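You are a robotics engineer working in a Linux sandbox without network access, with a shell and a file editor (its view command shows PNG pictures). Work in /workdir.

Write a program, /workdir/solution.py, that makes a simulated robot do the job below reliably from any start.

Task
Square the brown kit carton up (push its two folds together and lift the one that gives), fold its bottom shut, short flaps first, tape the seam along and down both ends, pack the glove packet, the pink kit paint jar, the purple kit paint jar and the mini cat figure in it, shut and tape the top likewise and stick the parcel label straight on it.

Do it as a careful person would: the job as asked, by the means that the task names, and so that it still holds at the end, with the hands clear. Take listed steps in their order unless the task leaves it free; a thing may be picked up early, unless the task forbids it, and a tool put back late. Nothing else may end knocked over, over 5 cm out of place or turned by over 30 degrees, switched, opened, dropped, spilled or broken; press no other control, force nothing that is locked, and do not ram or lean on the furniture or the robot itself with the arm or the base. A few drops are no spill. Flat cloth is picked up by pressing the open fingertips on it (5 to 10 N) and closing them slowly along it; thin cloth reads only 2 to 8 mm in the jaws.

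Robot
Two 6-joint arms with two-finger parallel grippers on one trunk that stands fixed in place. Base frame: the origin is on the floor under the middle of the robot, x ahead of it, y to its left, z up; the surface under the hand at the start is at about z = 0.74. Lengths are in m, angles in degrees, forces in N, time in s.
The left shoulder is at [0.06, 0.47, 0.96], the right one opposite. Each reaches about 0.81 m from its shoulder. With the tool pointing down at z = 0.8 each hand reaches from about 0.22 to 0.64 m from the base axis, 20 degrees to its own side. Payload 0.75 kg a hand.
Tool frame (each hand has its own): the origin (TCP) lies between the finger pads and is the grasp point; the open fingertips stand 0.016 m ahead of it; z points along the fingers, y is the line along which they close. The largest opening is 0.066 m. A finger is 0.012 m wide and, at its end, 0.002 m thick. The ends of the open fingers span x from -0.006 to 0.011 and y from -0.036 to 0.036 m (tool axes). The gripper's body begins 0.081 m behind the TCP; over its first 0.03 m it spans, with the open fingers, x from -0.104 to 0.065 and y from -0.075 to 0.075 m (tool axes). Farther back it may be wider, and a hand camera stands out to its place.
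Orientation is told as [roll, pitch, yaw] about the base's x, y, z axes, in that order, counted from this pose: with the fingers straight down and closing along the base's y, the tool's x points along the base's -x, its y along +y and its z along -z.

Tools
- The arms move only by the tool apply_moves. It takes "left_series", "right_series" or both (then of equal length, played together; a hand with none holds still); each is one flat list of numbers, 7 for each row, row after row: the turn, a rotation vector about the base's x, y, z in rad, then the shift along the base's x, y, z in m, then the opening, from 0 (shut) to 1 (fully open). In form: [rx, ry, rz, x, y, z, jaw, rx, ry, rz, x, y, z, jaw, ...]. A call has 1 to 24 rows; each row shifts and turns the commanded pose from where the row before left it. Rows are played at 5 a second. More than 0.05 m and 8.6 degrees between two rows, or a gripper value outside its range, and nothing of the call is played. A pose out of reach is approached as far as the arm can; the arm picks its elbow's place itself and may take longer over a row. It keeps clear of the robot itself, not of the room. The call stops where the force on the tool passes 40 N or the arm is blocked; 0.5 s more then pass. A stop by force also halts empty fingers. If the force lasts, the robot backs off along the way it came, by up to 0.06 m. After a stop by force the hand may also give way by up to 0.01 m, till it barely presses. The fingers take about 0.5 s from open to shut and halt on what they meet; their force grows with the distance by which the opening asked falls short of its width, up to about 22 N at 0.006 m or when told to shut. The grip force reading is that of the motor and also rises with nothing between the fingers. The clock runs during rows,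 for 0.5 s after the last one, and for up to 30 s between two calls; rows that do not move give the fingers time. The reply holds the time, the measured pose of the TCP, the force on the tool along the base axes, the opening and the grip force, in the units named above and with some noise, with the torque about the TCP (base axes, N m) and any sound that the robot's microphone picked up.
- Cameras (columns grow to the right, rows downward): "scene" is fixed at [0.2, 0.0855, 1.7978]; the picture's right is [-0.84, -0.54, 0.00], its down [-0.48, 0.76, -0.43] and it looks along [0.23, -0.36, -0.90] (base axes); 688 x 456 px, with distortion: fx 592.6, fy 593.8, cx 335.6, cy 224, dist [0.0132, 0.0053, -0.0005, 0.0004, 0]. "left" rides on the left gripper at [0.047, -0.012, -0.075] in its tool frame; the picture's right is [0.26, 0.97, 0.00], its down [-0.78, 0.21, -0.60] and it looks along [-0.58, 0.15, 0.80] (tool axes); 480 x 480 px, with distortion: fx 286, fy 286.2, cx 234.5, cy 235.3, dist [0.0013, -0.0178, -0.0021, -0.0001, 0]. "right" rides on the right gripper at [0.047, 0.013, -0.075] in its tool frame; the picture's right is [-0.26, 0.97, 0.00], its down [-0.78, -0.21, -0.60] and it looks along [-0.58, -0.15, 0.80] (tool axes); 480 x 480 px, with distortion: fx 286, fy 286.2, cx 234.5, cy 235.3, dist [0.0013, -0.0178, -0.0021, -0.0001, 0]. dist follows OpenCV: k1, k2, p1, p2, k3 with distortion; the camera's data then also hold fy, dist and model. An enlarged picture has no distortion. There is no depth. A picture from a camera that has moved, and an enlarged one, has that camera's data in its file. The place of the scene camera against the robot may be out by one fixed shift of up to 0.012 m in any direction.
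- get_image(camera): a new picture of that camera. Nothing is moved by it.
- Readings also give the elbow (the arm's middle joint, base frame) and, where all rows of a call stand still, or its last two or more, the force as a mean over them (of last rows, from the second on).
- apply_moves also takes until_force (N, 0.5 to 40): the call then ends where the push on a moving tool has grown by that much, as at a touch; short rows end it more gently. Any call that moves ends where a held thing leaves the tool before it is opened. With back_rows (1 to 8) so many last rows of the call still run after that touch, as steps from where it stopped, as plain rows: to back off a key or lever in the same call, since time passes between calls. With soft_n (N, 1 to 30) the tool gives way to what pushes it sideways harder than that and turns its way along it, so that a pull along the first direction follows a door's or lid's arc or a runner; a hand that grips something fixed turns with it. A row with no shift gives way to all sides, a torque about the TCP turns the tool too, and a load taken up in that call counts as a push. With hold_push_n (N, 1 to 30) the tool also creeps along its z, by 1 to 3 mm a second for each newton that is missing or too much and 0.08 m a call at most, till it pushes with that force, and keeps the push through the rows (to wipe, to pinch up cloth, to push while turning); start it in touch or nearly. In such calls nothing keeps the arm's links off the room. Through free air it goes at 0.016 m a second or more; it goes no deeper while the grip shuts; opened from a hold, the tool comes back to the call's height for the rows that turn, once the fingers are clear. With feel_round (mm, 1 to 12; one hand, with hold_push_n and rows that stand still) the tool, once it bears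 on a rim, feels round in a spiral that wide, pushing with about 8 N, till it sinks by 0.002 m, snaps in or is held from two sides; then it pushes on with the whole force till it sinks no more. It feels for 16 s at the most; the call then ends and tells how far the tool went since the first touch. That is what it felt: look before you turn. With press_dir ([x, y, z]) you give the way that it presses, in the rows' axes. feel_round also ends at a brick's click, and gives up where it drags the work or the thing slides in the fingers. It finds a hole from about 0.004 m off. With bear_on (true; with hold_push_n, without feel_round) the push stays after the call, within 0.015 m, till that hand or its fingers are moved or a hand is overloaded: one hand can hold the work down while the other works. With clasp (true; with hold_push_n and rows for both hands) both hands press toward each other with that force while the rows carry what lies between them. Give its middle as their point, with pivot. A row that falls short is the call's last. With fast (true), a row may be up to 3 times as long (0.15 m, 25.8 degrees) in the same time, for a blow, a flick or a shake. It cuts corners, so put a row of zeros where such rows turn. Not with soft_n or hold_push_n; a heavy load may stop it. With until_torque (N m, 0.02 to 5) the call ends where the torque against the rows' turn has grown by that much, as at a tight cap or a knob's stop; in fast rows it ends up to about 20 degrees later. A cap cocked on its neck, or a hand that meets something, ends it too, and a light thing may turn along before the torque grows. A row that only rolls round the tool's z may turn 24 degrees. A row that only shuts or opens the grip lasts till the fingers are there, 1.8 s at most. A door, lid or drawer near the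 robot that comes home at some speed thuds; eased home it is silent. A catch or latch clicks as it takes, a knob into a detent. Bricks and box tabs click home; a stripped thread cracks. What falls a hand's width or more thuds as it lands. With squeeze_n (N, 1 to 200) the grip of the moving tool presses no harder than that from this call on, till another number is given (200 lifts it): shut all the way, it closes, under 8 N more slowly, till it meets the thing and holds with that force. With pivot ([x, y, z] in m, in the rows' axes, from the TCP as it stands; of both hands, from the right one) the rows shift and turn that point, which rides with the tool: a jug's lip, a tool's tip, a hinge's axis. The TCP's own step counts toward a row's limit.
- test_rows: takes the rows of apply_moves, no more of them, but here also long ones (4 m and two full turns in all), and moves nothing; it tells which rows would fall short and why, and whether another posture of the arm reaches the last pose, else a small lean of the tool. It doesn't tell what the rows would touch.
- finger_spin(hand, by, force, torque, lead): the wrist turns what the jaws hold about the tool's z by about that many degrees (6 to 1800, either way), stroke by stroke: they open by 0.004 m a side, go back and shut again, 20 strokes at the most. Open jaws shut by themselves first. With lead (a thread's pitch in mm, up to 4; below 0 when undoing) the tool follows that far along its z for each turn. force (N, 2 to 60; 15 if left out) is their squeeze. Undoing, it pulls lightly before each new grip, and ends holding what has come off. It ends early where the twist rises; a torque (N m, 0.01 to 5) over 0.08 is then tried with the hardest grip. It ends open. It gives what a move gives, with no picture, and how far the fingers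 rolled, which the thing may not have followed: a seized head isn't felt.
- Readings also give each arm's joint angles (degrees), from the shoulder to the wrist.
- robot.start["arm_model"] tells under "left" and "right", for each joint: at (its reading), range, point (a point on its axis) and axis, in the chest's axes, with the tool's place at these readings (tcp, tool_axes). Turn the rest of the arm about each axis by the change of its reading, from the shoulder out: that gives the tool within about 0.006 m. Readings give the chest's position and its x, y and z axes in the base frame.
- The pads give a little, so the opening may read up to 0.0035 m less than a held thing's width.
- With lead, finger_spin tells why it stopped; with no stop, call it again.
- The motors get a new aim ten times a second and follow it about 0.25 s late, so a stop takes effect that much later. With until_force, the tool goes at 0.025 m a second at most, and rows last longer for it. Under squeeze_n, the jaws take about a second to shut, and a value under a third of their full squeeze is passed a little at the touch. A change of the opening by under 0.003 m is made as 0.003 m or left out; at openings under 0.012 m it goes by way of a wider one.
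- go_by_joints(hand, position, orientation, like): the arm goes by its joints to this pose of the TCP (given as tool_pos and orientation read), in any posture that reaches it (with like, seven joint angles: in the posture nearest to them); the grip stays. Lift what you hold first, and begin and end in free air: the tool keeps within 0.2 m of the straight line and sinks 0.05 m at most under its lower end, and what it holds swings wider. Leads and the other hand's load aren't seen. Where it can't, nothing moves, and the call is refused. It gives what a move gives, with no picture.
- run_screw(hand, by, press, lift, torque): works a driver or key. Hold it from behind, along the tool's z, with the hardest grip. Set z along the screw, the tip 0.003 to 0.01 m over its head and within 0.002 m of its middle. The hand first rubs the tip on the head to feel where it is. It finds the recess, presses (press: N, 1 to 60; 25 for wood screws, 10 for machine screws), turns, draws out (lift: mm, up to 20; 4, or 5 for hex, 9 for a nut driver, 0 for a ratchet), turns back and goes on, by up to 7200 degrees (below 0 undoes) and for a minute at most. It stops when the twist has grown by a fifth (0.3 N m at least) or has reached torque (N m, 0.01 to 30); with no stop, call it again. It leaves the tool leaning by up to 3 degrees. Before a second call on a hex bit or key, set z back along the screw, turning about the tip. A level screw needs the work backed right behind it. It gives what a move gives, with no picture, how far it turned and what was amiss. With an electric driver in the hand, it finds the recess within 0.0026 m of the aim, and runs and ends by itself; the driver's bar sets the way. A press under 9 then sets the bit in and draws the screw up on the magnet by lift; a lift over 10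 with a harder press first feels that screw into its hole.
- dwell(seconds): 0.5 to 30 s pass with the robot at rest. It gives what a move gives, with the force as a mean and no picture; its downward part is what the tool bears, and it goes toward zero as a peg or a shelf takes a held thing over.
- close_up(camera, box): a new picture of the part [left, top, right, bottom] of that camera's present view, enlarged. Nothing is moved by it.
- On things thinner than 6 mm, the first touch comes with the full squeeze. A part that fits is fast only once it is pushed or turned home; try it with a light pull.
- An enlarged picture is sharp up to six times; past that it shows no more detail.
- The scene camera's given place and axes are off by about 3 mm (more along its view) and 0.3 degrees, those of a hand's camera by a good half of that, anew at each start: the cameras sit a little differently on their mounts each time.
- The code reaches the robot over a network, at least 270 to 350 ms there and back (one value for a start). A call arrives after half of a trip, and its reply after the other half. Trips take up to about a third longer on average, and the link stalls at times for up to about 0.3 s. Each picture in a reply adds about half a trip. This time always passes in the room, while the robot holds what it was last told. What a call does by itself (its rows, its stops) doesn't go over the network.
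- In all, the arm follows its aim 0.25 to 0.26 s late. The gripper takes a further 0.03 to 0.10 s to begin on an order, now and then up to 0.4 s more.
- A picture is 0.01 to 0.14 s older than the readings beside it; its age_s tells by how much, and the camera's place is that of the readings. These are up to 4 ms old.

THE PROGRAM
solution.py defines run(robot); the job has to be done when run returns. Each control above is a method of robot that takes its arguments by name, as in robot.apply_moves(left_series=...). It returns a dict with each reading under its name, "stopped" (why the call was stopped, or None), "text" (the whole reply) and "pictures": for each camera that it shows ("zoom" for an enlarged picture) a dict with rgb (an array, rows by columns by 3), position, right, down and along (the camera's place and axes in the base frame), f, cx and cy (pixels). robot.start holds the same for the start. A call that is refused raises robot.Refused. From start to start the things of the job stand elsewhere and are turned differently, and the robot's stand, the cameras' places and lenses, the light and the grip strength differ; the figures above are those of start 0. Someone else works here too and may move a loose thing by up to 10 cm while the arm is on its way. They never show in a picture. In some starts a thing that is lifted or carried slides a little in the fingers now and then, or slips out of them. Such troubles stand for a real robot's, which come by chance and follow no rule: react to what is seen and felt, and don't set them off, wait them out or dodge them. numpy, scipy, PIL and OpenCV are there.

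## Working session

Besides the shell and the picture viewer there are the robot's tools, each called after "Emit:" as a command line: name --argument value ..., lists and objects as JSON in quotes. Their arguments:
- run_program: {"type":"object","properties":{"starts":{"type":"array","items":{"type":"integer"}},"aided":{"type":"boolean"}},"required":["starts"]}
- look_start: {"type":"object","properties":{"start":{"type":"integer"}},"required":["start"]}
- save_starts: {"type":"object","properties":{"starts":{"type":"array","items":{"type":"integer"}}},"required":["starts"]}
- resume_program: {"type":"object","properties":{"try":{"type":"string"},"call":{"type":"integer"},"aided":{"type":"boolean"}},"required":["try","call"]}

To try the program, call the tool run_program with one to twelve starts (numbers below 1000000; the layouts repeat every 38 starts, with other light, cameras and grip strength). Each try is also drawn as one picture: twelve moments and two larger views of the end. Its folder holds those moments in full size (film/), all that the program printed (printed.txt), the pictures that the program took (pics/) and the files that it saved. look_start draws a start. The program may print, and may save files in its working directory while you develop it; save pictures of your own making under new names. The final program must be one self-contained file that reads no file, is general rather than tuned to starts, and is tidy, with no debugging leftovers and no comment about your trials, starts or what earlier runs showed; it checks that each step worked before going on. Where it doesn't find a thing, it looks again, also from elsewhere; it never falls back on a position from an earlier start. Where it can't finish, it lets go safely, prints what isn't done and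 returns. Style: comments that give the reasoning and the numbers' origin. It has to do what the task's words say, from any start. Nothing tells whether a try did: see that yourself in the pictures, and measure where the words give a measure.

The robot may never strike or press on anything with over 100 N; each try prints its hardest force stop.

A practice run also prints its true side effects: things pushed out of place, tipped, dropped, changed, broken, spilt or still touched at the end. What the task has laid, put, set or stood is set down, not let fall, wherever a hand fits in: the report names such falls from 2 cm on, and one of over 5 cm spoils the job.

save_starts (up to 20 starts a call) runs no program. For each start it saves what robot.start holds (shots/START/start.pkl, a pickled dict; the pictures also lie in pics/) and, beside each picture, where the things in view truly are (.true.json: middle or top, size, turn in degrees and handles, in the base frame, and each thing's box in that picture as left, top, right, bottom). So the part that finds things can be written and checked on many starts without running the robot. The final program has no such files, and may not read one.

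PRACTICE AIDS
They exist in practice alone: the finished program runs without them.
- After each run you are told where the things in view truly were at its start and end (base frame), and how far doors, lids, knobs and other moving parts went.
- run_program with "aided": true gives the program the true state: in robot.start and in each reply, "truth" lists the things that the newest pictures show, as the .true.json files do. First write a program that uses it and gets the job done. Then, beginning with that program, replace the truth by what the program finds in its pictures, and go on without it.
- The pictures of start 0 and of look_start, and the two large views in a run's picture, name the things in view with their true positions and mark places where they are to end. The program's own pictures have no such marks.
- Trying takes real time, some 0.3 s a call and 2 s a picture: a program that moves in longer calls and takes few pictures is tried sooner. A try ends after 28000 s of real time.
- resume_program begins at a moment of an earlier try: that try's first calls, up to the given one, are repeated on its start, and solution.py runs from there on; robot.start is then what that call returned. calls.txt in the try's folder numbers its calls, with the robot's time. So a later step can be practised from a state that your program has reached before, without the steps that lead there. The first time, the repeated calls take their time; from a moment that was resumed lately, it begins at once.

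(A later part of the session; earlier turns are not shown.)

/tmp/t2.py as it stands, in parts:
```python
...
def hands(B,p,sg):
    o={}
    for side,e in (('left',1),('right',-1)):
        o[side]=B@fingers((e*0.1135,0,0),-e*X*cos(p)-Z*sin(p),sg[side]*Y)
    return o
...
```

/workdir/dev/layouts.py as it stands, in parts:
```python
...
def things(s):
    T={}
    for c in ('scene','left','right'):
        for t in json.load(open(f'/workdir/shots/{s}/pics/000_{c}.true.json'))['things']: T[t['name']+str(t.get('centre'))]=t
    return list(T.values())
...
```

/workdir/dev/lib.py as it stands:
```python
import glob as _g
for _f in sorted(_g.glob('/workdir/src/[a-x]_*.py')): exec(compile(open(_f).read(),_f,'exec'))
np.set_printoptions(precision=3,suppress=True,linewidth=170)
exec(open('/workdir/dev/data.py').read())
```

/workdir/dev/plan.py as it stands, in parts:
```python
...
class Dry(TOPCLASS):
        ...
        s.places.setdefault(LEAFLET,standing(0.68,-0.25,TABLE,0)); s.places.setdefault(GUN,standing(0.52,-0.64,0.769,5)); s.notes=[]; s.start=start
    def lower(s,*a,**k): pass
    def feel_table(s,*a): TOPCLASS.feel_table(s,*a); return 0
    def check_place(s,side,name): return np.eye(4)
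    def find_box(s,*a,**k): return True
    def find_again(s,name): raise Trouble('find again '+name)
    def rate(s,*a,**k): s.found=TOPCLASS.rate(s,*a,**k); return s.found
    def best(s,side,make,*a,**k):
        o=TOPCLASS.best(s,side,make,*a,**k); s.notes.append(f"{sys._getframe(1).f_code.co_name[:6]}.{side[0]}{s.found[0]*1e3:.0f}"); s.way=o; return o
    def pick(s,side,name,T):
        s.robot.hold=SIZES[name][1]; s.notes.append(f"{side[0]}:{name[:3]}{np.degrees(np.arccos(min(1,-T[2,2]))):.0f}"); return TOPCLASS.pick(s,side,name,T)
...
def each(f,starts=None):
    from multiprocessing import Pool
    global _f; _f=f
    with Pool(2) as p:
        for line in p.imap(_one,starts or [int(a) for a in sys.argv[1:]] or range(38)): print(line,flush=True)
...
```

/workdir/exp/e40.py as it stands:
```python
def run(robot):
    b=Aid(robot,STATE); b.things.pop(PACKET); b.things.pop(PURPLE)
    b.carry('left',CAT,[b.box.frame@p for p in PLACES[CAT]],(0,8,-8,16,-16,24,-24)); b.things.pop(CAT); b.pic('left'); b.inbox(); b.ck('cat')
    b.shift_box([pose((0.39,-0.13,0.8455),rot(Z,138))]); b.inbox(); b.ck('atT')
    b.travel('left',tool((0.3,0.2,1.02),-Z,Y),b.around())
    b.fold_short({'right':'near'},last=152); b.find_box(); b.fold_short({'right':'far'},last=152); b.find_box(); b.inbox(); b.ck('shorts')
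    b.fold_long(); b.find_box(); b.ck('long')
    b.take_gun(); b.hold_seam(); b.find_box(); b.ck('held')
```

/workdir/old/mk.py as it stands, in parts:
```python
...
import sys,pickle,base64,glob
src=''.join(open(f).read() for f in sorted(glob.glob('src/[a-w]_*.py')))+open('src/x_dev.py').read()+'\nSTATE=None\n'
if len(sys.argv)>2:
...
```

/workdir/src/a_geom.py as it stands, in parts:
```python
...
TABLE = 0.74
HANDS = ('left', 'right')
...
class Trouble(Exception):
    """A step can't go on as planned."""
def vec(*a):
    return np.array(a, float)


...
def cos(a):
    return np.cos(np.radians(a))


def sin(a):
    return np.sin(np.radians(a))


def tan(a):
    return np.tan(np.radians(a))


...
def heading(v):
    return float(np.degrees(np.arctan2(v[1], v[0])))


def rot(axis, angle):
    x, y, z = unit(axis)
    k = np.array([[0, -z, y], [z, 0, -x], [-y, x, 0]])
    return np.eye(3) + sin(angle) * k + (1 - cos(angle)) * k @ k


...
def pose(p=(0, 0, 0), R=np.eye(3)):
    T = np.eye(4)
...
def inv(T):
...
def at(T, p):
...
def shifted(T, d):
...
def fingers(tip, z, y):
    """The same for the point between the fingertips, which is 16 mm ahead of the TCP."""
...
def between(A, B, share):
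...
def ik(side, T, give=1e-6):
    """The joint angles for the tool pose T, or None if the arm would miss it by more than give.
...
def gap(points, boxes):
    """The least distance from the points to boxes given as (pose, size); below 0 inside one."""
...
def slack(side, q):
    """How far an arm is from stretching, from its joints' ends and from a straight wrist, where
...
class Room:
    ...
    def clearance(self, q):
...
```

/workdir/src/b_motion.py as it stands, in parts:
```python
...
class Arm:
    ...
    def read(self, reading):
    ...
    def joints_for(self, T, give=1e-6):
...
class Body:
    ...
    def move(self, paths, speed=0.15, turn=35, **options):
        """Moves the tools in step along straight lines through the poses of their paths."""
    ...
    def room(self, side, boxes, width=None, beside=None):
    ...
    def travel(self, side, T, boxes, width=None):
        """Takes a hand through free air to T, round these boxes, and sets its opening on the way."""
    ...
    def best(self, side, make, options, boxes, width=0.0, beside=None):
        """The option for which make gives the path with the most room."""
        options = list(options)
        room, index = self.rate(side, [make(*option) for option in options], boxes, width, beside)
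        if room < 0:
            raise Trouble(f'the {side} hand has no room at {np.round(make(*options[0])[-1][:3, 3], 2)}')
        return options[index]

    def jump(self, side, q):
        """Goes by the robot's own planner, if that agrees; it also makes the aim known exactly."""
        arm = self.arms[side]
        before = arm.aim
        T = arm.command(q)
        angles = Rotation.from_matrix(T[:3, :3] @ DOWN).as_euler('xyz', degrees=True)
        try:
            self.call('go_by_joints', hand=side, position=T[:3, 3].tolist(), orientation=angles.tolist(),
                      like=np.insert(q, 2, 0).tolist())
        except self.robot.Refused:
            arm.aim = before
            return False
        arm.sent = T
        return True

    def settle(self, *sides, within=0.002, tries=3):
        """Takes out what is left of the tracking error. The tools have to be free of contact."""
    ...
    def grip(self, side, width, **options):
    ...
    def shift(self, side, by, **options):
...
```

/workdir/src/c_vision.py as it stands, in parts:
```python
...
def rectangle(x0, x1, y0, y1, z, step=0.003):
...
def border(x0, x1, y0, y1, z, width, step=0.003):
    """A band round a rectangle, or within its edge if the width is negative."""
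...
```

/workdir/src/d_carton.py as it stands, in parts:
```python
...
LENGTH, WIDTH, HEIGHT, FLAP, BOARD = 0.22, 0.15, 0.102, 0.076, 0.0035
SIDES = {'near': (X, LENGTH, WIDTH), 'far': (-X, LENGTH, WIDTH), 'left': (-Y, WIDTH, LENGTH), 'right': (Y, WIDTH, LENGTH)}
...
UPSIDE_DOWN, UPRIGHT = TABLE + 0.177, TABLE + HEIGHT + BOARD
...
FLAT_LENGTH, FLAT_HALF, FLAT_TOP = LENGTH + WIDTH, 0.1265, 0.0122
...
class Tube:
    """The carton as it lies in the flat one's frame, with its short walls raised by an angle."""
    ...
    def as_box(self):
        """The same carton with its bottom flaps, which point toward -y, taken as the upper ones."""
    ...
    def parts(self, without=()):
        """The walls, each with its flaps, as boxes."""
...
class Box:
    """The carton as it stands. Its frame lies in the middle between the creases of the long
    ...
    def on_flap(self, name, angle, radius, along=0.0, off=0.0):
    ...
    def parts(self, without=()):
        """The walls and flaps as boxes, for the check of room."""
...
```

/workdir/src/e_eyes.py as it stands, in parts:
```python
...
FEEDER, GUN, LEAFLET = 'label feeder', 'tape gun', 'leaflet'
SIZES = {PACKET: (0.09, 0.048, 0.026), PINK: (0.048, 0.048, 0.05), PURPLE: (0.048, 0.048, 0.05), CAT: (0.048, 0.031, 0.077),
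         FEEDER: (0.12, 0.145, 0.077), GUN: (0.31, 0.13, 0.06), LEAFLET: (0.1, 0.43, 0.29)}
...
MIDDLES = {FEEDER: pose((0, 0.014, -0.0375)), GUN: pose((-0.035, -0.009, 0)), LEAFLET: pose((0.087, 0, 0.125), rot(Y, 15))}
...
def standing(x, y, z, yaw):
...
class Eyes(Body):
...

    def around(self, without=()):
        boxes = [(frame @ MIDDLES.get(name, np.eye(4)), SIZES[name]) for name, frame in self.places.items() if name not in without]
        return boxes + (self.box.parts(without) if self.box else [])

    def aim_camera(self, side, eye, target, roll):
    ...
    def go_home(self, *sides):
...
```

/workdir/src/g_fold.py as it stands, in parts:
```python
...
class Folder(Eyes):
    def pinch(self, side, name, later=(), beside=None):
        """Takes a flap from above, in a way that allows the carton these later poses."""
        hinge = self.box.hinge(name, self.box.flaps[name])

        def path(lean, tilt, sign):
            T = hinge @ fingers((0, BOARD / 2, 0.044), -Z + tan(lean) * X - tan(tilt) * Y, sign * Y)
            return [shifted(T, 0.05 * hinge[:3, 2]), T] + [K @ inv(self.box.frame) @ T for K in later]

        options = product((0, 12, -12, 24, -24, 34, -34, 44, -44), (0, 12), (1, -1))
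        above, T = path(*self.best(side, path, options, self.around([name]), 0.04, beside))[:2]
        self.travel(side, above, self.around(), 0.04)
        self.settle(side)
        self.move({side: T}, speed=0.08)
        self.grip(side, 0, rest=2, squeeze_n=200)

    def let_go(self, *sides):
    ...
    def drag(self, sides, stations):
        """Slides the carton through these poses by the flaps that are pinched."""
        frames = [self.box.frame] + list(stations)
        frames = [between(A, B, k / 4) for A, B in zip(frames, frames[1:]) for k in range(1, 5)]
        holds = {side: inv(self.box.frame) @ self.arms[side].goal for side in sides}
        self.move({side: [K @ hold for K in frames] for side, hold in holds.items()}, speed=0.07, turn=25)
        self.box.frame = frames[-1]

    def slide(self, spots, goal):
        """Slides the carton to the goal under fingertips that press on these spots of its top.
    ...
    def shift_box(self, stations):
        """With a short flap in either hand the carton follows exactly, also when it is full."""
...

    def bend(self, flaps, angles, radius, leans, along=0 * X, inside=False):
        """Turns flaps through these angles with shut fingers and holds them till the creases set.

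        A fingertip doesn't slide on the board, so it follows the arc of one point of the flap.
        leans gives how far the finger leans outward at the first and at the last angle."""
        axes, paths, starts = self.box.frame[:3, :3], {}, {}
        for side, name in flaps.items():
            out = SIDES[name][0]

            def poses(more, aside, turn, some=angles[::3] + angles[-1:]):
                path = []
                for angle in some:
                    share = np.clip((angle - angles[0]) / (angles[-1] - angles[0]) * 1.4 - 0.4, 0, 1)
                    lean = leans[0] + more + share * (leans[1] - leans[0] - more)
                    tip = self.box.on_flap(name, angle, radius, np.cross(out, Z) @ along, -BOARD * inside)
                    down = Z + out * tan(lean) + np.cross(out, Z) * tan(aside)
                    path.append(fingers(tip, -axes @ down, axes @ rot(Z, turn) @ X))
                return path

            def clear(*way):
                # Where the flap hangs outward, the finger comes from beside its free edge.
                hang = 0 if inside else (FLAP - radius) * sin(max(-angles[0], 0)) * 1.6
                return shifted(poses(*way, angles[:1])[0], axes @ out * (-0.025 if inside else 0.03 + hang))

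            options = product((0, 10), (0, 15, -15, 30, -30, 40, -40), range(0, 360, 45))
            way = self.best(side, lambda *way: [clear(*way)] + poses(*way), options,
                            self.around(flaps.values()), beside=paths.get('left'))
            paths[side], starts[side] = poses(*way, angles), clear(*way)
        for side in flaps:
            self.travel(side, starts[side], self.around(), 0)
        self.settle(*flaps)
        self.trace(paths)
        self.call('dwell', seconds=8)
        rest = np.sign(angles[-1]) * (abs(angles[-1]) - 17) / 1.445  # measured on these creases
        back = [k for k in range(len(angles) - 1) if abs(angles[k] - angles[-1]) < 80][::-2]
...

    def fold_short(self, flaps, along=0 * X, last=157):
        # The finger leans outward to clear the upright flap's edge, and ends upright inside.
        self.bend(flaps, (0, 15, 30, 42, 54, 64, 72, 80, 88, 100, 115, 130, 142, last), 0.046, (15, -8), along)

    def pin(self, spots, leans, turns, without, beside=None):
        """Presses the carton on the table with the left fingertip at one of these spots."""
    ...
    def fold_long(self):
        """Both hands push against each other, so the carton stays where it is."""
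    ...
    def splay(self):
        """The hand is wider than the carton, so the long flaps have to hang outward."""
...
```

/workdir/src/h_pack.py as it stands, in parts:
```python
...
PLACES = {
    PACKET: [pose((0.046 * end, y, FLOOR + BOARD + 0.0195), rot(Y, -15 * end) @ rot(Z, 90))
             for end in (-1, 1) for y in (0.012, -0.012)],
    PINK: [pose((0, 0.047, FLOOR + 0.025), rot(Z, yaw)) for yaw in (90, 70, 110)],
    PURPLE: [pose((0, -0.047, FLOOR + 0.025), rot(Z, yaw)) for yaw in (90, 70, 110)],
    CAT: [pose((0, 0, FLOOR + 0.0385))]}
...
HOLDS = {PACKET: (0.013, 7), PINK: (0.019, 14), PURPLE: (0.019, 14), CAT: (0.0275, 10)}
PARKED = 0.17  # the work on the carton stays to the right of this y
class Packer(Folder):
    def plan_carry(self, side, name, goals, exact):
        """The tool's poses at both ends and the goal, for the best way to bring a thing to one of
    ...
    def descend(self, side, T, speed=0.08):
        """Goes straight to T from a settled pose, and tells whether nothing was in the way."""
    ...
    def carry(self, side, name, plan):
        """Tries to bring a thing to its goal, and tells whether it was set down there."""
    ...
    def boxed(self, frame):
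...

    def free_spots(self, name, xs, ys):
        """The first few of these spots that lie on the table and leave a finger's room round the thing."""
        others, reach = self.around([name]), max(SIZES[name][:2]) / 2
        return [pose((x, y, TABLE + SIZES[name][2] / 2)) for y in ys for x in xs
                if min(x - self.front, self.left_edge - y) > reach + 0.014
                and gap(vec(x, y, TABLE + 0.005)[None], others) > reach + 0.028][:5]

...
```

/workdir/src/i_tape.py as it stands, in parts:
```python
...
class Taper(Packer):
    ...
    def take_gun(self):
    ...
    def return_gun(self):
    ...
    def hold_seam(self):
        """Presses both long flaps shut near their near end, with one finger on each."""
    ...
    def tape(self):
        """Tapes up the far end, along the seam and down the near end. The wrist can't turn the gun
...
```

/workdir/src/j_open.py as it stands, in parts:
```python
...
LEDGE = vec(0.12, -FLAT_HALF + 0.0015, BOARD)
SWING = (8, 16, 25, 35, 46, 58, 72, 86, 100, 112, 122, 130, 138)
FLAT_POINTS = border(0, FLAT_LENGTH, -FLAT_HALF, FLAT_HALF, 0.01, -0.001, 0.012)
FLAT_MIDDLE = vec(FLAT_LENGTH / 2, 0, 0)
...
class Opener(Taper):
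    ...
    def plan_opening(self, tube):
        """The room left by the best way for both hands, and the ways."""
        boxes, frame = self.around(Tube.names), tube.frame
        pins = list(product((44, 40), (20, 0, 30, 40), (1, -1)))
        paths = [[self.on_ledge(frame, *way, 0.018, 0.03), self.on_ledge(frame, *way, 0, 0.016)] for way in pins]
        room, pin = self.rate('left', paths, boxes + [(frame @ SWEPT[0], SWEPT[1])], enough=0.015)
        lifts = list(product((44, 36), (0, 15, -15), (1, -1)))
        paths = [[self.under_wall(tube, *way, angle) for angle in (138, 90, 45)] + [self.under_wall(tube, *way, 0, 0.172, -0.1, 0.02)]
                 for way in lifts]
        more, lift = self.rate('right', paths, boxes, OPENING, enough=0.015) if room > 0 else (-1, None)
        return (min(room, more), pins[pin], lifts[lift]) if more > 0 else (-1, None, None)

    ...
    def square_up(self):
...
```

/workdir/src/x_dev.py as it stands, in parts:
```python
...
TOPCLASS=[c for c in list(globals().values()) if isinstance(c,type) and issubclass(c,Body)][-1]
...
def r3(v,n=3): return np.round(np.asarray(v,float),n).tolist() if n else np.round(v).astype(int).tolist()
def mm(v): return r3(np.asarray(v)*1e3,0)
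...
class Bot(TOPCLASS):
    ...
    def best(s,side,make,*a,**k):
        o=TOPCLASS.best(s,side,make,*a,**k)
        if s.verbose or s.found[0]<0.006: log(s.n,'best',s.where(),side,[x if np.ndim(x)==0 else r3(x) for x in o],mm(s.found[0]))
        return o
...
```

View /workdir/v/a.png

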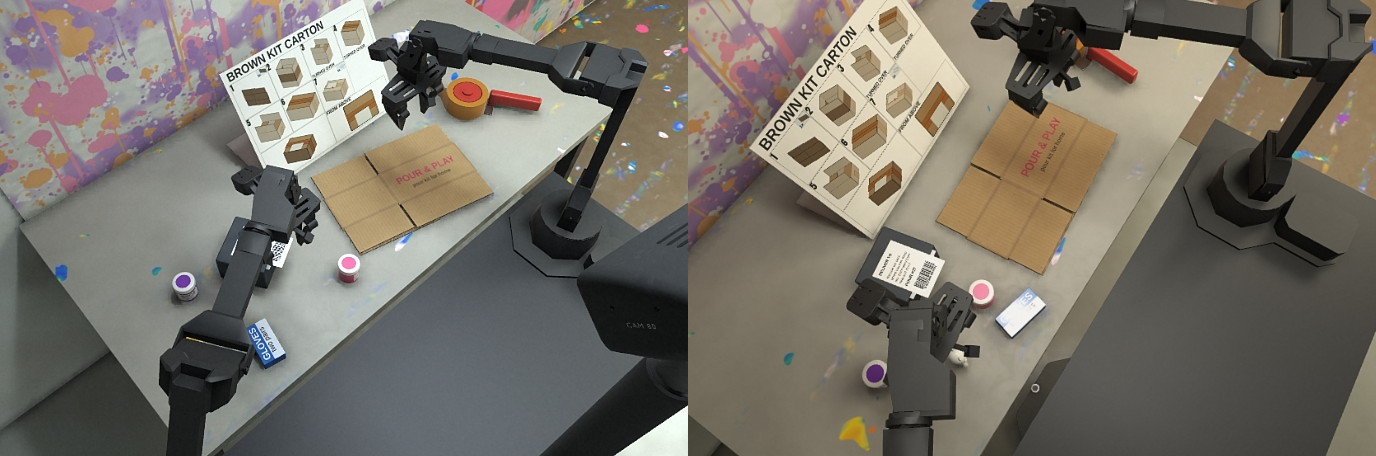

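```bash
cd /workdir
python3 - <<'E'
p='src/j_open.py'; s=open(p).read()
s=s.replace("FLAT_POINTS = border(0, FLAT_LENGTH, -FLAT_HALF, FLAT_HALF, 0.01, -0.001, 0.012)","FLAT_POINTS = np.vstack([border(0, FLAT_LENGTH, -FLAT_HALF, FLAT_HALF, 0.01, -0.001, 0.012), rectangle(0, FLAT_LENGTH, -0.1, 0.1, 0.01, 0.06)])")
s=s.rstrip('\n')+'''

    def stand_up(self, goal):
        """Takes the upper bottom flap and stands the carton on its top flaps. The hand holds on."""
        self.box = self.box.as_box()
        centre = pose(-HEIGHT / 2 * Z)
        raised = [pose((*K[:2, 3], 0.93), K[:3, :3]) for K in (self.box.frame @ centre, goal @ centre)]
        stations = [between(*raised, k / 4) @ inv(centre) for k in range(5)] + [shifted(goal, 0.012 * Z)]
        self.pinch('right', 'left', stations)
        self.drag(['right'], stations)
        self.lower(['right'], 0.004)
        self.box.frame = goal


'''
open(p,'w').write(s)
p='src/g_fold.py'; s=open(p).read()
s=s.replace("frames = [between(A, B, k / 4) for A, B in zip(frames, frames[1:]) for k in range(1, 5)]","frames = [between(A, B, k / 3) for A, B in zip(frames, frames[1:]) for k in range(1, 4)]")
open(p,'w').write(s)
p='src/h_pack.py'; s=open(p).read()
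a=s.index('    def free_spots'); 
s=s[:a]+'''    def plan_parking(self, side, name):
        """A way to a spot that lies on the table and leaves a finger's room round the thing: on the
        left, or for the right hand in the middle, from where the left one takes it on."""
        xs = np.arange(0.28, 0.61, 0.012)
        xs, ys = (xs, np.arange(0.45, PARKED + 0.005, -0.012)) if side == 'left' else (xs[:9:2], np.arange(0.04, -0.09, -0.02))
        others, reach = self.around([name]), max(SIZES[name][:2]) / 2
        spots = [pose((x, y, TABLE + SIZES[name][2] / 2)) for y in ys for x in xs
                 if min(x - self.front, self.left_edge - y) > reach + 0.014
                 and gap(vec(x, y, TABLE + 0.005)[None], others) > reach + 0.028]
        return self.plan_carry(side, name, spots[:5], False)

    def clear_table(self):
        """Parks the things to pack on the left, out of the carton's way."""
        for _ in range(16):
            names = sorted((name for name in HOLDS if self.places[name][1, 3] < PARKED), key=lambda name: -self.places[name][1, 3])
            plans = ((side, name, self.plan_parking(side, name)) for side in HANDS for name in (names if side == 'left' else names[::-1]))
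            side, name, plan = next((choice for choice in plans if choice[2]), (None,) * 3)
            if not names:
                return
            if plan is None:
                break
            self.carry(side, name, plan)
            if side == 'right' or self.places[name][1, 3] < PARKED:
                self.go_home(side)
        raise Trouble('the table cannot be cleared for the carton')

    def pack(self):
        for name, places in PLACES.items():
            for _ in range(6):
                # What can't be gripped as it has to go in is first put where it can.
                plan = (self.plan_carry('left', name, [self.box.frame @ place for place in places], True)
                        or self.plan_parking('left', name))
                if plan is None:
                    raise Trouble(f'the {name} cannot be put in')
                self.carry('left', name, plan)
                if self.boxed(self.places[name]):
                    break
            else:
                raise Trouble(f'the {name} does not stay in the fingers')
            del self.places[name]


'''
open(p,'w').write(s)
E
cat > src/k_job.py <<'E'
# ---------------------------------------------------------------- the job
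# The gun reaches both ends and the seam only with the carton near one place and heading. It is
# turned over where both hands meet its long walls head on, and packed where the left hand
# comes down into it upright.

TAPING = (0.38, -0.15, 137)
CLASP = 0.078  # how far below the shut bottom the hands hold the carton: level with its weight
LABEL_LENGTH, LABEL_SPOT = 0.114, vec(0, -0.037, BOARD)  # beside the seam, as the leaflet shows


class Job(Opener):
    def shut_bottom(self):
        self.stand_up(standing(*TAPING[:2], UPSIDE_DOWN, TAPING[2]))
        # Pushed next to the wall that is held, the first flap squares the carton instead of shearing it.
        self.box.frame = self.box.frame @ pose(-X * sin(self.box.skew) * WIDTH / 2 * 0)
        self.box.skew = 0
        self.fold_short({'left': 'near'}, -0.045 * Y)
        self.let_go('right')
        self.go_home('right')
        self.find_box()
        self.pinch('left', 'left')
        self.fold_short({'right': 'far'})
        self.let_go('left')
        self.find_box()

    def seal(self):
        self.fold_long()
        self.take_gun()
        self.find_box()
        self.hold_seam()
        self.tape()
        self.return_gun()
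        self.go_home(*HANDS)
        self.find_box()

    def clasp(self, side, frame, pitch, off):
        """The open tool with its fingertips on a long wall; frame lies between the two hands."""
        out = SIDES[side][0]
        return frame @ fingers(out * (WIDTH / 2 + BOARD + off), -out * cos(pitch) - Z * sin(pitch), X if side == 'left' else -X)

    def flip_stations(self, frame):
        """The frames between the hands as the carton goes over, each with the fingers' pitch. They
        always point down by 12 degrees at the table, to keep the hands off it, and never by more."""
        start = frame @ pose(-CLASP * Z)
        middle = standing(0.4, frame[1, 3], 0.92, 178)
        end = standing(0.39, frame[1, 3], UPRIGHT - HEIGHT + CLASP + 0.008, 178) @ pose(R=rot(Y, 180))
        rolls = [(middle @ pose(R=rot(Y, roll)), 12 * cos(roll)) for roll in range(0, 181, 15)]
        return [(start, 12), (shifted(start, 0.02 * Z), 12)] + rolls + [(end, -12)]

    def flip_room(self, frame):
        stations = self.flip_stations(frame)
        paths = {side: [self.clasp(side, K, pitch, 0) for K, pitch in stations[::3]] + [self.clasp(side, *stations[-1], 0.03)]
                 for side in HANDS}
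        return min(self.rate(side, [path], self.around(SIDES), 0.06)[0] for side, path in paths.items())

    def flip(self):
        goal = max((standing(x, y, UPSIDE_DOWN, 178) for x in (0.38,) for y in (-0.13, -0.16)), key=self.flip_room)
        self.slide({'left': vec(0.06, -0.062, BOARD), 'right': vec(-0.08, 0.062, BOARD)}, goal)
        self.go_home(*HANDS)
        self.find_box()
        stations = self.flip_stations(self.box.frame)
        for side in HANDS:
            self.travel(side, self.clasp(side, *stations[0], 0.02), self.around(), 0.06)
        self.settle(*HANDS)
        self.move({side: self.clasp(side, *stations[0], -0.018) for side in HANDS}, speed=0.04)
        self.move({side: [self.clasp(side, *station, -0.018) for station in stations[1:]] for side in HANDS}, speed=0.08, turn=25)
        self.lower(HANDS, 0.004, 0.02)
        self.move({side: self.clasp(side, shifted(stations[-1][0], -0.006 * Z), -12, 0.03) for side in HANDS}, speed=0.04)
        self.box = Box(standing(*stations[-1][0][:2, 3], UPRIGHT, 178))
        self.go_home(*HANDS)
        self.find_box()

    def fill(self):
        self.splay()
        self.find_box()
        packing = standing(max(0.315, self.front + 0.055), -0.035, UPRIGHT, 90)
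        taping = standing(*TAPING[:2], UPRIGHT, TAPING[2])
        self.shift_box([taping, packing])
        self.go_home('right')
        self.pack()
        self.shift_box([taping])

    def shut_top(self):
        self.shift('right', 0.03 * Z)
        self.pin([vec(x, -0.079, 0.002) for x in (0, 0.02)], (30,), (0, 180), ['left'])
        for name in ('far', 'near'):
            self.fold_short({'right': name}, last=152)
        self.shift('left', 0.08 * Z)
        self.find_box()

    def take_label(self):
        feeder = self.places[FEEDER]
        inward = feeder[:3, 1]

        def path(tilt, sign):
            T = feeder @ fingers((0, 0.016 - LABEL_LENGTH / 2, 0), Y * cos(tilt) - Z * sin(tilt), sign * Z)
            return [shifted(T, -0.05 * T[:3, 2]), T]

        before, T = path(*self.best('left', path, product((20, 30), (1, -1)), self.around([FEEDER]), 0.025))
        self.travel('left', before, self.around(), 0.025)
        self.settle('left')
        self.descend('left', T, 0.04)
        self.grip('left', 0, rest=3, squeeze_n=200)
        self.shift('left', 0.06 * (Z - inward), speed=0.04)
        self.shift('left', 0.08 * Z)

    def stick_label(self):
        box = self.box.frame

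        def held(angle, tilt, radius=0.096, up=0.0, back=0.0):
            tip = LABEL_SPOT + vec(radius * cos(angle) + back - LABEL_LENGTH / 2, 0, radius * sin(angle) + 0.003 + up)
            return box @ fingers(tip, -X * cos(tilt) - Z * sin(tilt), Z)

        def dab(lean, aside, turn, x, rise):
            return box @ fingers(LABEL_SPOT + vec(x, 0, rise), -(Z + Y * tan(lean) - X * tan(aside)), rot(Z, turn) @ X)

        self.travel('left', held(32, 20, up=0.04), self.around())
        self.settle('left')
        self.move({'left': [held(32, 20, 0.094), held(20, 22, 0.095), held(10, 24), held(1, 26)]}, speed=0.035)
        way = self.best('right', lambda *way: [dab(*way, -0.02, 0.04), dab(*way, -0.02, 0.015)],
                        product((10, 25, 35), (0, 15, 30), range(0, 360, 45)), self.around(HANDS))
        self.travel('right', dab(*way, -0.02, 0.03), self.around(), 0)
        self.settle('right')
        self.move({'right': dab(*way, -0.02, -0.008)}, speed=0.04)
        self.grip('left', 0.012, rest=2)
        self.move({'left': [held(1, 26, up=0.007, back=back) for back in (0.012, 0.03)]}, speed=0.02)
        self.move({'left': held(1, 26, up=0.03, back=0.09)})
        self.move({'right': [dab(*way, *spot) for spot in ((-0.02, 0.02), (0.045, 0.02), (0.045, -0.008), (0.045, 0.05))]}, speed=0.04)
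        self.go_home(*HANDS)
E
cat > /tmp/p4.py <<'E'
exec(open('/workdir/dev/plan.py').read())
def f(b):
    b.clear_table(); b.notes.clear()
    if b.start in (3,30,28,34,29): b.box=Tube(standing(0.35,-0.19,TABLE,-90)@pose(-LEDGE*vec(1,1,0)),80)
    else: b.square_up()
    b.notes.clear()
    for n in 'shut_bottom seal flip fill shut_top seal take_label stick_label'.split(): getattr(b,n)()
    b.notes=[n for n in b.notes if ':' not in n and int(re.findall(r'-?\d+$',n)[0])<8]
each(f)
E
python3 - <<'E'
p='/workdir/dev/plan.py'; s=open(p).read()
s=s.replace("    def lower(s,*a,**k): pass\n","""    def lower(s,*a,**k): pass
    def pin_ledge(s,w): TOPCLASS.pin_ledge(s,w); return True
    def roll(s,face,along,slope,off):
        TOPCLASS.roll(s,face,along,slope,off); return ['rip'] if off<0 else []
""")
open(p,'w').write(s)
E
OMP_NUM_THREADS=1 timeout 560 python3 /tmp/p4.py 35 0 1 2 4 5 6 7
```

```text
35 pinch.r11 TROUBLE the left hand has no room at [ 0.35 -0.06  0.89] in shut_bottom>fold_short>bend>best>best [48 calls 321 rows 2s]
0 pinch.r6 TROUBLE the left hand has no room at [ 0.35 -0.06  0.89] in shut_bottom>fold_short>bend>best>best [118 calls 642 rows 4s]
1 pinch.r6 TROUBLE the left hand has no room at [ 0.35 -0.06  0.89] in shut_bottom>fold_short>bend>best>best [79 calls 476 rows 2s]
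2 pinch.r11 TROUBLE the left hand has no room at [ 0.35 -0.06  0.89] in shut_bottom>fold_short>bend>best>best [85 calls 449 rows 4s]
4 pinch.r3 TROUBLE the left hand has no room at [ 0.35 -0.06  0.89] in shut_bottom>fold_short>bend>best>best [71 calls 399 rows 1s]
5 pinch.r11 TROUBLE the left hand has no room at [ 0.35 -0.06  0.89] in shut_bottom>fold_short>bend>best>best [79 calls 459 rows 4s]
6 pinch.r6 TROUBLE the left hand has no room at [ 0.35 -0.06  0.89] in shut_bottom>fold_short>bend>best>best [42 calls 278 rows 1s]
7 pinch.r8 TROUBLE the left hand has no room at [ 0.35 -0.06  0.89] in shut_bottom>fold_short>bend>best>best [118 calls 645 rows 5s]
```

```bash
cd /workdir; cat > /tmp/p5.py <<'E'
exec(open('/workdir/dev/plan.py').read())
b0=Dry(35)
for n in list(HOLDS): b0.places.pop(n)
def job(a):
    (x,y,h),lean,tilt,sg=a
    b=Dry(35)
    for n in list(HOLDS): b.places.pop(n)
    out=[]
    goal=standing(x,y,UPSIDE_DOWN,h); hold=None
    for led,yaw in (((0.35,-0.12),-90),((0.36,-0.18),-112)):
        B=Tube(standing(*led,TABLE,yaw)@pose(-LEDGE*vec(1,1,0)),80).as_box(); b.box=B
        hinge=B.hinge('left',0); T=hinge@fingers((0,BOARD/2,0.044),-Z+tan(lean)*X-tan(tilt)*Y,sg*Y); centre=pose(-HEIGHT/2*Z)
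        raised=[pose((*K[:2,3],0.93),K[:3,:3]) for K in (B.frame@centre,goal@centre)]
        st=[between(*raised,k/4)@inv(centre) for k in range(5)]+[goal]
        path=[shifted(T,0.05*hinge[:3,2]),T]
        out.append(b.rate('right',[path],b.around(['left']),0.04)[0])
        out.append(b.rate('right',[[T]+[K@inv(B.frame)@T for K in st]],b.around(SIDES)[:2],0.0)[0])
    if min(out)<0.002: return None
    b.box=Box(goal); q=b.right.joints_for(goal@inv(B.frame)@T); b.right.aim=b.right.q=q; b.right.width=0.003
    try: b.fold_short({'left':'near'},-0.045*Y); r=b.notes[-1],b.way
    except Trouble as e: return None
    return a,mm(out),r
from multiprocessing import Pool
with Pool(2) as p:
    for r in p.imap(job,[(pl,l,t,s) for pl in [(0.38,-0.15,90),(0.38,-0.15,105),(0.38,-0.15,120),(0.36,-0.1,100)] for l in (0,12,-12,24,-24,34,-34) for t in (0,12) for s in (1,-1)]):
        if r: print(*r)
E
OMP_NUM_THREADS=1 timeout 560 python3 /tmp/p5.py
```

```text
((0.36, -0.1, 100), -12, 0, -1) [13, 13, 13, 13] ('bend.l1', (10, -30, 45))
((0.36, -0.1, 100), -24, 0, -1) [13, 13, 13, 13] ('bend.l6', (10, -30, 0))
((0.36, -0.1, 100), -24, 12, -1) [15, 11, 19, 11] ('bend.l6', (10, -30, 0))
((0.36, -0.1, 100), -34, 12, -1) [18, 4, 17, 30] ('bend.l6', (10, -30, 0))
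```

```bash
cd /workdir; cat > /tmp/p6.py <<'E'
exec(open('/workdir/dev/plan.py').read())
def job(a):
    (x,y,h),al=a
    b=Dry(35)
    for n in list(HOLDS): b.places.pop(n)
    b.box=Box(standing(x,y,UPSIDE_DOWN,h)); b.box.flaps['left']=-8
    try: b.fold_short({'left':'near'},-al*Y); return a,b.notes[-1],b.way
    except Trouble as e: return a,None
from multiprocessing import Pool
with Pool(2) as p:
    for r in p.imap(job,[(pl,al) for pl in [(0.38,-0.15,90),(0.38,-0.15,115),(0.38,-0.15,137),(0.36,-0.1,100),(0.36,-0.1,137),(0.33,-0.08,100)] for al in (0.045,0.03,0.015,0)]): print(*r)
E
OMP_NUM_THREADS=1 timeout 560 python3 /tmp/p6.py; cat exp/e25.py exp/e26.py | head -60
```

```text
((0.38, -0.15, 90), 0.045) None
((0.38, -0.15, 90), 0.03) None
((0.38, -0.15, 90), 0.015) None
((0.38, -0.15, 90), 0) None
((0.38, -0.15, 115), 0.045) None
((0.38, -0.15, 115), 0.03) None
((0.38, -0.15, 115), 0.015) None
((0.38, -0.15, 115), 0) None
((0.38, -0.15, 137), 0.045) None
((0.38, -0.15, 137), 0.03) None
((0.38, -0.15, 137), 0.015) None
((0.38, -0.15, 137), 0) None
((0.36, -0.1, 100), 0.045) bend.l6 (10, -30, 0)
((0.36, -0.1, 100), 0.03) bend.l2 (10, -15, 0)
((0.36, -0.1, 100), 0.015) bend.l3 (10, -15, 315)
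((0.36, -0.1, 100), 0) bend.l3 (10, -15, 180)
((0.36, -0.1, 137), 0.045) None
((0.36, -0.1, 137), 0.03) bend.l3 (0, 15, 180)
((0.36, -0.1, 137), 0.015) bend.l2 (10, 15, 0)
((0.36, -0.1, 137), 0) bend.l4 (10, 15, 0)
((0.33, -0.08, 100), 0.045) bend.l6 (10, -30, 0)
((0.33, -0.08, 100), 0.03) bend.l8 (10, -15, 0)
((0.33, -0.08, 100), 0.015) bend.l3 (10, -15, 315)
((0.33, -0.08, 100), 0) bend.l3 (10, -15, 180)
def run(robot):
    b=Bot(robot,STATE); C=V(0.38,-0.07,0.9); W=Wf(b)
    K0=pose(V(0.378,-0.088,0.917),rot(Z,102))
    def see():
        b.look(C,0.25); b.box.frame=rim2(b,b.box.frame); b.box.frame[2,3]=0.917
    b.box=Box(K0); b.box.flaps.update(near=87,left=-6,right=-12)
    b.let_go('right'); b.travel('right',tool((0.4,-0.35,1.05),-Z,Y),b.around()); see()
    b.pinch('left'); W('pinch'); see()
    b.fold_short('right','far',0.0); W('far'); b.travel('right',tool((0.35,-0.38,1.05),-Z,Y),b.around()); see(); b.ck('shorts')
def run(robot):
    b=Bot(robot,STATE); C=V(0.39,-0.1,0.9); W=Wf(b)
    K0=pose(V(0.37,-0.089,0.917),rot(Z,102)); K1=pose(V(0.40,-0.11,0.917),rot(Z,150))
    def see():
        b.look(C,0.25); b.box.frame=rim2(b,b.box.frame); b.box.frame[2,3]=0.917
    b.box=Box(K0); b.box.flaps.update(near=87,far=85,left=-6,right=-12)
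    b.let_go('left'); see(); K0=b.box.frame; b.pinch('left',K1@inv(K0)); H=inv(K0)@b.left.goal; b.box.frame=K1
    b.go('left',[between(K0,K1,s)@H for s in (0.33,0.66,1)],speed=0.08); b.let_go('left'); see(); b.ck('turned')
    b.fold_long(); W('long'); see(); b.ck('long')
```

```bash
cd /workdir; sed -i 's/for pl in \[.*\] for l in (0,12,-12,24,-24,34,-34) for t in (0,12) for s in (1,-1)\]/for pl in [(0.33,-0.04,90),(0.33,-0.04,105),(0.33,-0.07,90),(0.33,-0.07,105),(0.33,-0.07,120),(0.35,-0.08,100)] for l in (-12,-24,-34) for t in (0,12) for s in (-1,)]/; s/-0.045\*Y/-0.04*Y/' /tmp/p5.py; OMP_NUM_THREADS=1 timeout 560 python3 /tmp/p5.py
```

```text
((0.33, -0.04, 90), -12, 0, -1) [13, 13, 13, 13] ('bend.l5', (10, -15, 0))
((0.33, -0.04, 90), -24, 0, -1) [13, 13, 13, 13] ('bend.l9', (10, -15, 0))
((0.33, -0.04, 90), -24, 12, -1) [15, 22, 19, 22] ('bend.l9', (10, -15, 0))
((0.33, -0.04, 90), -34, 12, -1) [18, 13, 17, 30] ('bend.l9', (10, -15, 0))
((0.33, -0.04, 105), -24, 0, -1) [13, 13, 13, 13] ('bend.l9', (10, -15, 0))
((0.33, -0.04, 105), -34, 12, -1) [18, 8, 17, 11] ('bend.l9', (10, -15, 0))
((0.33, -0.07, 90), -12, 0, -1) [13, 13, 13, 13] ('bend.l5', (10, -15, 0))
((0.33, -0.07, 90), -12, 12, -1) [13, 7, 21, 7] ('bend.l6', (0, -30, 0))
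((0.33, -0.07, 90), -24, 0, -1) [13, 13, 13, 13] ('bend.l9', (10, -15, 0))
((0.33, -0.07, 90), -24, 12, -1) [15, 30, 19, 30] ('bend.l9', (10, -15, 0))
((0.33, -0.07, 90), -34, 12, -1) [18, 11, 17, 30] ('bend.l9', (10, -15, 0))
((0.33, -0.07, 105), -12, 0, -1) [13, 13, 13, 13] ('bend.l5', (10, -15, 0))
((0.33, -0.07, 105), -24, 0, -1) [13, 13, 13, 13] ('bend.l9', (10, -15, 0))
((0.33, -0.07, 105), -24, 12, -1) [15, 6, 19, 6] ('bend.l9', (10, -15, 0))
((0.33, -0.07, 105), -34, 12, -1) [18, 6, 17, 28] ('bend.l9', (10, -15, 0))
((0.33, -0.07, 120), -24, 0, -1) [13, 10, 13, 10] ('bend.l9', (10, -15, 0))
((0.35, -0.08, 100), -12, 0, -1) [13, 13, 13, 13] ('bend.l5', (10, -15, 0))
((0.35, -0.08, 100), -24, 0, -1) [13, 13, 13, 13] ('bend.l9', (10, -15, 0))
((0.35, -0.08, 100), -24, 12, -1) [15, 8, 19, 8] ('bend.l9', (10, -15, 0))
((0.35, -0.08, 100), -34, 12, -1) [18, 6, 17, 30] ('bend.l9', (10, -15, 0))
```

```bash
cd /workdir; python3 - <<'E'
p='src/g_fold.py'; s=open(p).read()
s=s.replace("def pinch(self, side, name, later=(), beside=None):","def pinch(self, side, name, later=(), leans=(0, 12, -12, 24, -24, 34, -34, 44, -44)):")
s=s.replace('''        options = product((0, 12, -12, 24, -24, 34, -34, 44, -44), (0, 12), (1, -1))
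        above, T = path(*self.best(side, path, options, self.around([name]), 0.04, beside))[:2]
''','''        # The carton moves with the hand, so only the first two poses have to keep clear of it.
        options = [way for way in product(leans, (0, 12), (1, -1)) if self.rate(side, [path(*way)], self.around()[:len(self.places)])[0] > 0.004]
        above, T = path(*self.best(side, lambda *way: path(*way)[:2], options, self.around([name]), 0.04))[:2]
''')
open(p,'w').write(s)
p='src/b_motion.py'; s=open(p).read()
s=s.replace('''            raise Trouble(f'the {side} hand has no room at {np.round(make(*options[0])[-1][:3, 3], 2)}')''','''            raise Trouble(f'the {side} hand has no room')''')
open(p,'w').write(s)
p='src/e_eyes.py'; s=open(p).read()
s=s.replace('''    def around(self, without=()):
        boxes = [(frame @ MIDDLES.get(name, np.eye(4)), SIZES[name]) for name, frame in self.places.items() if name not in without]
        return boxes + (self.box.parts(without) if self.box else [])
''','''    def things(self, without=()):
        return [(frame @ MIDDLES.get(name, np.eye(4)), SIZES[name]) for name, frame in self.places.items() if name not in without]

    def around(self, without=()):
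        """The things on the table and the carton as boxes, less the named things and flaps."""
        return self.things(without) + (self.box.parts(without) if self.box else [])
''')
open(p,'w').write(s)
p='src/g_fold.py'; s=open(p).read()
s=s.replace("self.around()[:len(self.places)]","self.things()")
open(p,'w').write(s)
p='src/j_open.py'; s=open(p).read()
s=s.replace("self.around(Tube.names)","self.things()").replace("self.pinch('right', 'left', stations)","self.pinch('right', 'left', stations, (-24, -30))")
open(p,'w').write(s)
p='src/k_job.py'; s=open(p).read()
a=s.index('        self.stand_up('); b=s.index('    def seal')
s=s[:a]+'''        self.stand_up(standing(max(0.335, self.front + 0.065), -0.07, UPSIDE_DOWN, 92))
        # Pushed next to the wall that is held, the first flap squares the carton instead of shearing it.
        self.box.frame = self.box.frame @ pose(-X * sin(self.box.skew) * WIDTH / 2)
        self.box.skew = 0
        self.fold_short({'left': 'near'}, -0.04 * Y)
        self.let_go('right')
        self.go_home(*HANDS)
        self.find_box()
        self.pinch('left', 'right', leans=(-24, -12, -34))
        self.fold_short({'right': 'far'})
        self.let_go('left')
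        self.go_home(*HANDS)
        self.find_box()
        taping = [standing(*TAPING[:2], UPSIDE_DOWN, TAPING[2])]
        self.pinch('right', 'right', taping)
        self.drag(['right'], taping)
        self.let_go('right')
        self.find_box()

'''+s[b:]
open(p,'w').write(s)
E
OMP_NUM_THREADS=1 timeout 560 python3 /tmp/p4.py 35 0 1 2 4 5 6 7
```

```text
35 pinch.r17 bend.l9 pinch.l30 bend.r3 pinch.r30 bend.l10 bend.r12 hold_s.l30 pin.l18 slide.l1 slide.r30 bend.l30 bend.r30 pinch.l30 TROUBLE the right hand has no room in fill>shift_box>pinch>best>best [216 calls 1220 rows 7s]
0 pinch.r15 bend.l9 pinch.l30 bend.r3 pinch.r30 bend.l10 bend.r12 hold_s.l30 pin.l18 slide.l1 slide.r30 bend.l30 bend.r30 pinch.l30 TROUBLE the right hand has no room in fill>shift_box>pinch>best>best [286 calls 1536 rows 9s]
1 pinch.r30 bend.l9 pinch.l30 bend.r3 pinch.r30 bend.l10 bend.r12 hold_s.l30 pin.l18 slide.l1 slide.r30 bend.l30 bend.r30 pinch.l30 TROUBLE the right hand has no room in fill>shift_box>pinch>best>best [247 calls 1370 rows 7s]
2 pinch.r25 bend.l9 pinch.l30 bend.r3 pinch.r30 bend.l10 bend.r12 hold_s.l30 pin.l18 slide.l1 slide.r30 bend.l30 bend.r30 pinch.l30 TROUBLE the right hand has no room in fill>shift_box>pinch>best>best [253 calls 1348 rows 9s]
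4 pinch.r13 bend.l6 pinch.l30 bend.r3 pinch.r30 bend.l10 bend.r12 hold_s.l30 pin.l18 slide.l1 slide.r30 bend.l30 bend.r30 pinch.l30 TROUBLE the right hand has no room in fill>shift_box>pinch>best>best [239 calls 1320 rows 7s]
5 pinch.r15 bend.l9 pinch.l30 bend.r3 pinch.r30 bend.l10 bend.r12 hold_s.l30 pin.l18 slide.l1 slide.r30 bend.l30 bend.r30 pinch.l30 TROUBLE the right hand has no room in fill>shift_box>pinch>best>best [247 calls 1356 rows 9s]
6 pinch.r26 bend.l9 pinch.l30 bend.r3 pinch.r30 bend.l10 bend.r12 hold_s.l30 pin.l18 slide.l1 slide.r30 bend.l30 bend.r30 pinch.l30 TROUBLE the right hand has no room in fill>shift_box>pinch>best>best [210 calls 1172 rows 6s]
7 pinch.r14 bend.l9 pinch.l30 bend.r3 pinch.r30 bend.l10 bend.r12 hold_s.l30 pin.l18 slide.l1 slide.r30 bend.l30 bend.r30 pinch.l30 TROUBLE the right hand has no room in fill>shift_box>pinch>best>best [286 calls 1553 rows 10s]
```

```bash
cd /workdir; cat >> dev/plan.py <<'E'
def why(b,side,path,boxes,width=0.0):
    arm=b.arms[side]; out=[]
    for T in path:
        q=arm.joints_for(T)
        if q is None: out.append('ik'); continue
        R=b.room(side,[],width); pts=at(T,R.points); g=[gap(pts,[x]) for x in boxes]; k=int(np.argmin(g))
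        w=R.points[np.argmin([gap(p[None],[boxes[k]]) for p in pts])]
        out.append(f"s{slack(side,q)*1e3:.0f} a{R.clearance(q)*1e3:.0f} g{g[k]*1e3:.0f}#{k-len(boxes)}{mm(w)} q{r3(q,0)}")
    return '\n   '.join(out)
E
cat > /tmp/p7.py <<'E'
exec(open('/workdir/dev/plan.py').read())
b=Dry(35)
for n in list(HOLDS): b.places.pop(n)
ob=b.best
def best(side,make,opts,boxes,width=0.0,beside=None):
    o=ob(side,make,opts,boxes,width,beside); print(side,o,mm(b.found[0]),'\n  ',why(b,side,make(*o),boxes,width)); return o
b.best=best
b.box=Box(standing(0.335,-0.07,UPSIDE_DOWN,92)); b.box.flaps['near']=90
b.pinch('left','right',leans=(-24,-12,-34)); b.fold_short({'right':'far'})
E
OMP_NUM_THREADS=1 python3 /tmp/p7.py
```

```text
left (-34, 12, -1) 30 
   s81 a55 g90#-1[8, -20, 16] q[70, 20, 77, 0, 48, -15]
   s63 a55 g42#-1[8, -20, 16] q[70, 21, 84, 1, 40, -15]
right (10, -15, 0) 3 
   s102 a55 g54#-5[-2, 2, 16] q[27, 7, 103, 29, 75, 19]
   s104 a55 g40#-3[-23, 22, -40] q[31, 9, 100, 30, 74, 23]
   s109 a55 g35#-3[-23, 22, -40] q[35, 13, 97, 30, 72, 26]
   s104 a55 g22#-3[-35, -15, -83] q[39, 18, 91, 23, 74, 32]
   s94 a55 g13#-3[-35, 15, -83] q[42, 23, 86, 17, 77, 37]
   s83 a55 g7#-3[-45, 22, -122] q[45, 28, 83, 8, 82, 41]
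   s80 a55 g3#-3[-45, 22, -122] q[46, 30, 82, 5, 84, 41]
```

```bash
cd /workdir; python3 - <<'E'
p='src/b_motion.py'; s=open(p).read()
a=s.index('    def best('); b=s.index('    def jump(')
s=s[:a]+'''    def best(self, side, make, options, boxes, width=0.0, beside=None, steps=()):
        """The option for which make gives the path with the most room. Where that is under 15 mm,
        the option's numbers are then varied by these steps for as long as it helps."""
        room, way = -1, None
        for _ in range(8):
            options = list(options)
            more, index = self.rate(side, [make(*option) for option in options], boxes, width, beside)
            if more < room + 0.0003:
                break
            room, way = more, options[index]
            options = [np.add(way, change) for change in product(*[{-step, 0, step} for step in steps]) if steps and room < 0.015]
        if room < 0:
            raise Trouble(f'the {side} hand has no room')
        return way

'''+s[b:]
open(p,'w').write(s)
p='src/g_fold.py'; s=open(p).read()
s=s.replace("def bend(self, flaps, angles, radius, leans, along=0 * X, inside=False):","def bend(self, flaps, angles, radius, leans, along=0 * X, inside=False, leeway=0.0):")
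s=s.replace("def poses(more, aside, turn, some=","def poses(more, aside, turn, beside, some=")
s=s.replace("tip = self.box.on_flap(name, angle, radius, np.cross(out, Z) @ along, -BOARD * inside)","tip = self.box.on_flap(name, angle, radius, np.cross(out, Z) @ along + leeway * np.tanh(beside), -BOARD * inside)")
s=s.replace('''(0, 15, -15, 30, -30, 40, -40), range(0, 360, 45))
            way = self.best(side, lambda *way: [clear(*way)] + poses(*way), options,
                            self.around(flaps.values()), beside=paths.get('left'))''','''(0, 15, -15, 30, -30, 40, -40), range(0, 360, 45), [0])
            way = self.best(side, lambda *way: [clear(*way)] + poses(*way), options,
                            self.around(flaps.values()), 0, paths.get('left'), (0, 4, 10, 0.3))''')
s=s.replace("def fold_short(self, flaps, along=0 * X, last=157):","def fold_short(self, flaps, along=0 * X, last=157, leeway=0.03):")
s=s.replace("0.046, (15, -8), along)","0.046, (15, -8), along, leeway=leeway)")
open(p,'w').write(s)
p='src/k_job.py'; s=open(p).read()
s=s.replace("self.fold_short({'left': 'near'}, -0.04 * Y)","self.fold_short({'left': 'near'}, -0.04 * Y, leeway=0)")
open(p,'w').write(s)
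p='dev/plan.py'; s=open(p).read()
s=s.replace("o=TOPCLASS.best(s,side,make,*a,**k); s.notes","o=TOPCLASS.best(s,side,make,*a,**k); s.rate(side,[make(*o)],*a[1:4]); s.notes")
open(p,'w').write(s)
p='src/x_dev.py'; s=open(p).read()
s=s.replace("o=TOPCLASS.best(s,side,make,*a,**k)\n","o=TOPCLASS.best(s,side,make,*a,**k); s.rate(side,[make(*o)],*a[1:4])\n").replace("[x if np.ndim(x)==0 else r3(x) for x in o]","[r3(x,2) if np.ndim(x)<2 else '.' for x in o]")
open(p,'w').write(s)
E
cat > /tmp/p7.py <<'E'
exec(open('/workdir/dev/plan.py').read())
b=Dry(35)
for n in list(HOLDS): b.places.pop(n)
ob=b.best
def best(side,make,opts,boxes,width=0.0,beside=None,steps=()):
    o=ob(side,make,opts,boxes,width,beside,steps); print(side,o,mm(b.found[0]),'\n  ',why(b,side,make(*o)[-2:],boxes,width)); return o
b.best=best
b.box=Box(standing(0.335,-0.07,UPSIDE_DOWN,92)); b.box.flaps['near']=90
b.pinch('left','right',leans=(-24,-12,-34)); b.fold_short({'right':'far'})
b.let_go('left'); b.go_home(*HANDS); b.box=Box(standing(0.39,-0.13,UPRIGHT,178)); b.box.flaps.update(left=-59,right=-59)
hinge=b.box.hinge('far',0)
for lean,tilt,sign in product((0,24,-24),(0,12),(1,-1)):
    T = hinge @ fingers((0, BOARD / 2, 0.044), -Z + tan(lean) * X - tan(tilt) * Y, sign * Y)
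    print(lean,tilt,sign,[None if (q:=b.right.joints_for(K@inv(b.box.frame)@T)) is None else r3(q,0) for K in (b.box.frame,standing(.38,-.15,UPRIGHT,137),standing(.315,-.035,UPRIGHT,90))])
E
OMP_NUM_THREADS=1 python3 /tmp/p7.py; grep -n "shift_box\|atP" -r exp/e3[89].py exp/e40.py | head
```

```text
left (-34, 12, -1) 30 
   s81 a55 g90#-1[8, -20, 16] q[70, 20, 77, 0, 48, -15]
   s63 a55 g42#-1[8, -20, 16] q[70, 21, 84, 1, 40, -15]
right [10.  -7.   0.  -0.3] 7 
   s89 a55 g8#-3[-60, 22, -110] q[47, 25, 87, 2, 75, 44]
   s86 a52 g7#-3[-45, 22, -122] q[47, 27, 86, -1, 78, 45]
0 0 1 [[37, 45, 50, 0, 85, 129], [31, 26, 84, 0, 70, 164], [52, 16, 100, 0, 64, -128]]
0 0 -1 [[38, 46, 48, 0, 86, -50], [31, 27, 82, 0, 71, -16], [51, 16, 99, 0, 65, 51]]
0 12 1 [None, [26, 29, 80, 12, 76, 156], [48, 11, 109, 10, 52, -138]]
0 12 -1 [None, [26, 30, 78, 12, 77, -24], [47, 11, 108, 10, 53, 42]]
24 0 1 [None, [34, 45, 53, -6, 105, 166], [44, 27, 85, 16, 86, -140]]
24 0 -1 [None, [34, 47, 50, -6, 106, -14], [43, 28, 84, 16, 86, 39]]
24 12 1 [None, [30, 48, 48, 4, 109, 165], [40, 23, 93, 24, 77, -146]]
24 12 -1 [None, [30, 50, 45, 4, 111, -14], [39, 24, 92, 24, 77, 33]]
-24 0 1 [[29, 34, 74, 23, 61, 112], [28, 13, 108, 13, 37, 152], [63, 10, 113, -29, 49, -100]]
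-24 0 -1 [[30, 34, 73, 23, 62, -67], [28, 14, 107, 13, 37, -28], [62, 10, 112, -28, 50, 79]]
-24 12 1 [[27, 42, 60, 27, 77, 111], [22, 16, 104, 28, 46, 135], [60, 5, 121, -26, 35, -104]]
-24 12 -1 [[28, 43, 59, 27, 78, -68], [22, 17, 103, 28, 46, -44], [59, 5, 120, -25, 35, 74]]
exp/e38.py:5:    b.shift_box([pose((0.38,-0.08,0.8455),rot(Z,150)),pose((0.372,-0.01,0.8455),rot(Z,150))]); b.ck('atP')
exp/e40.py:4:    b.shift_box([pose((0.39,-0.13,0.8455),rot(Z,138))]); b.inbox(); b.ck('atT')
```

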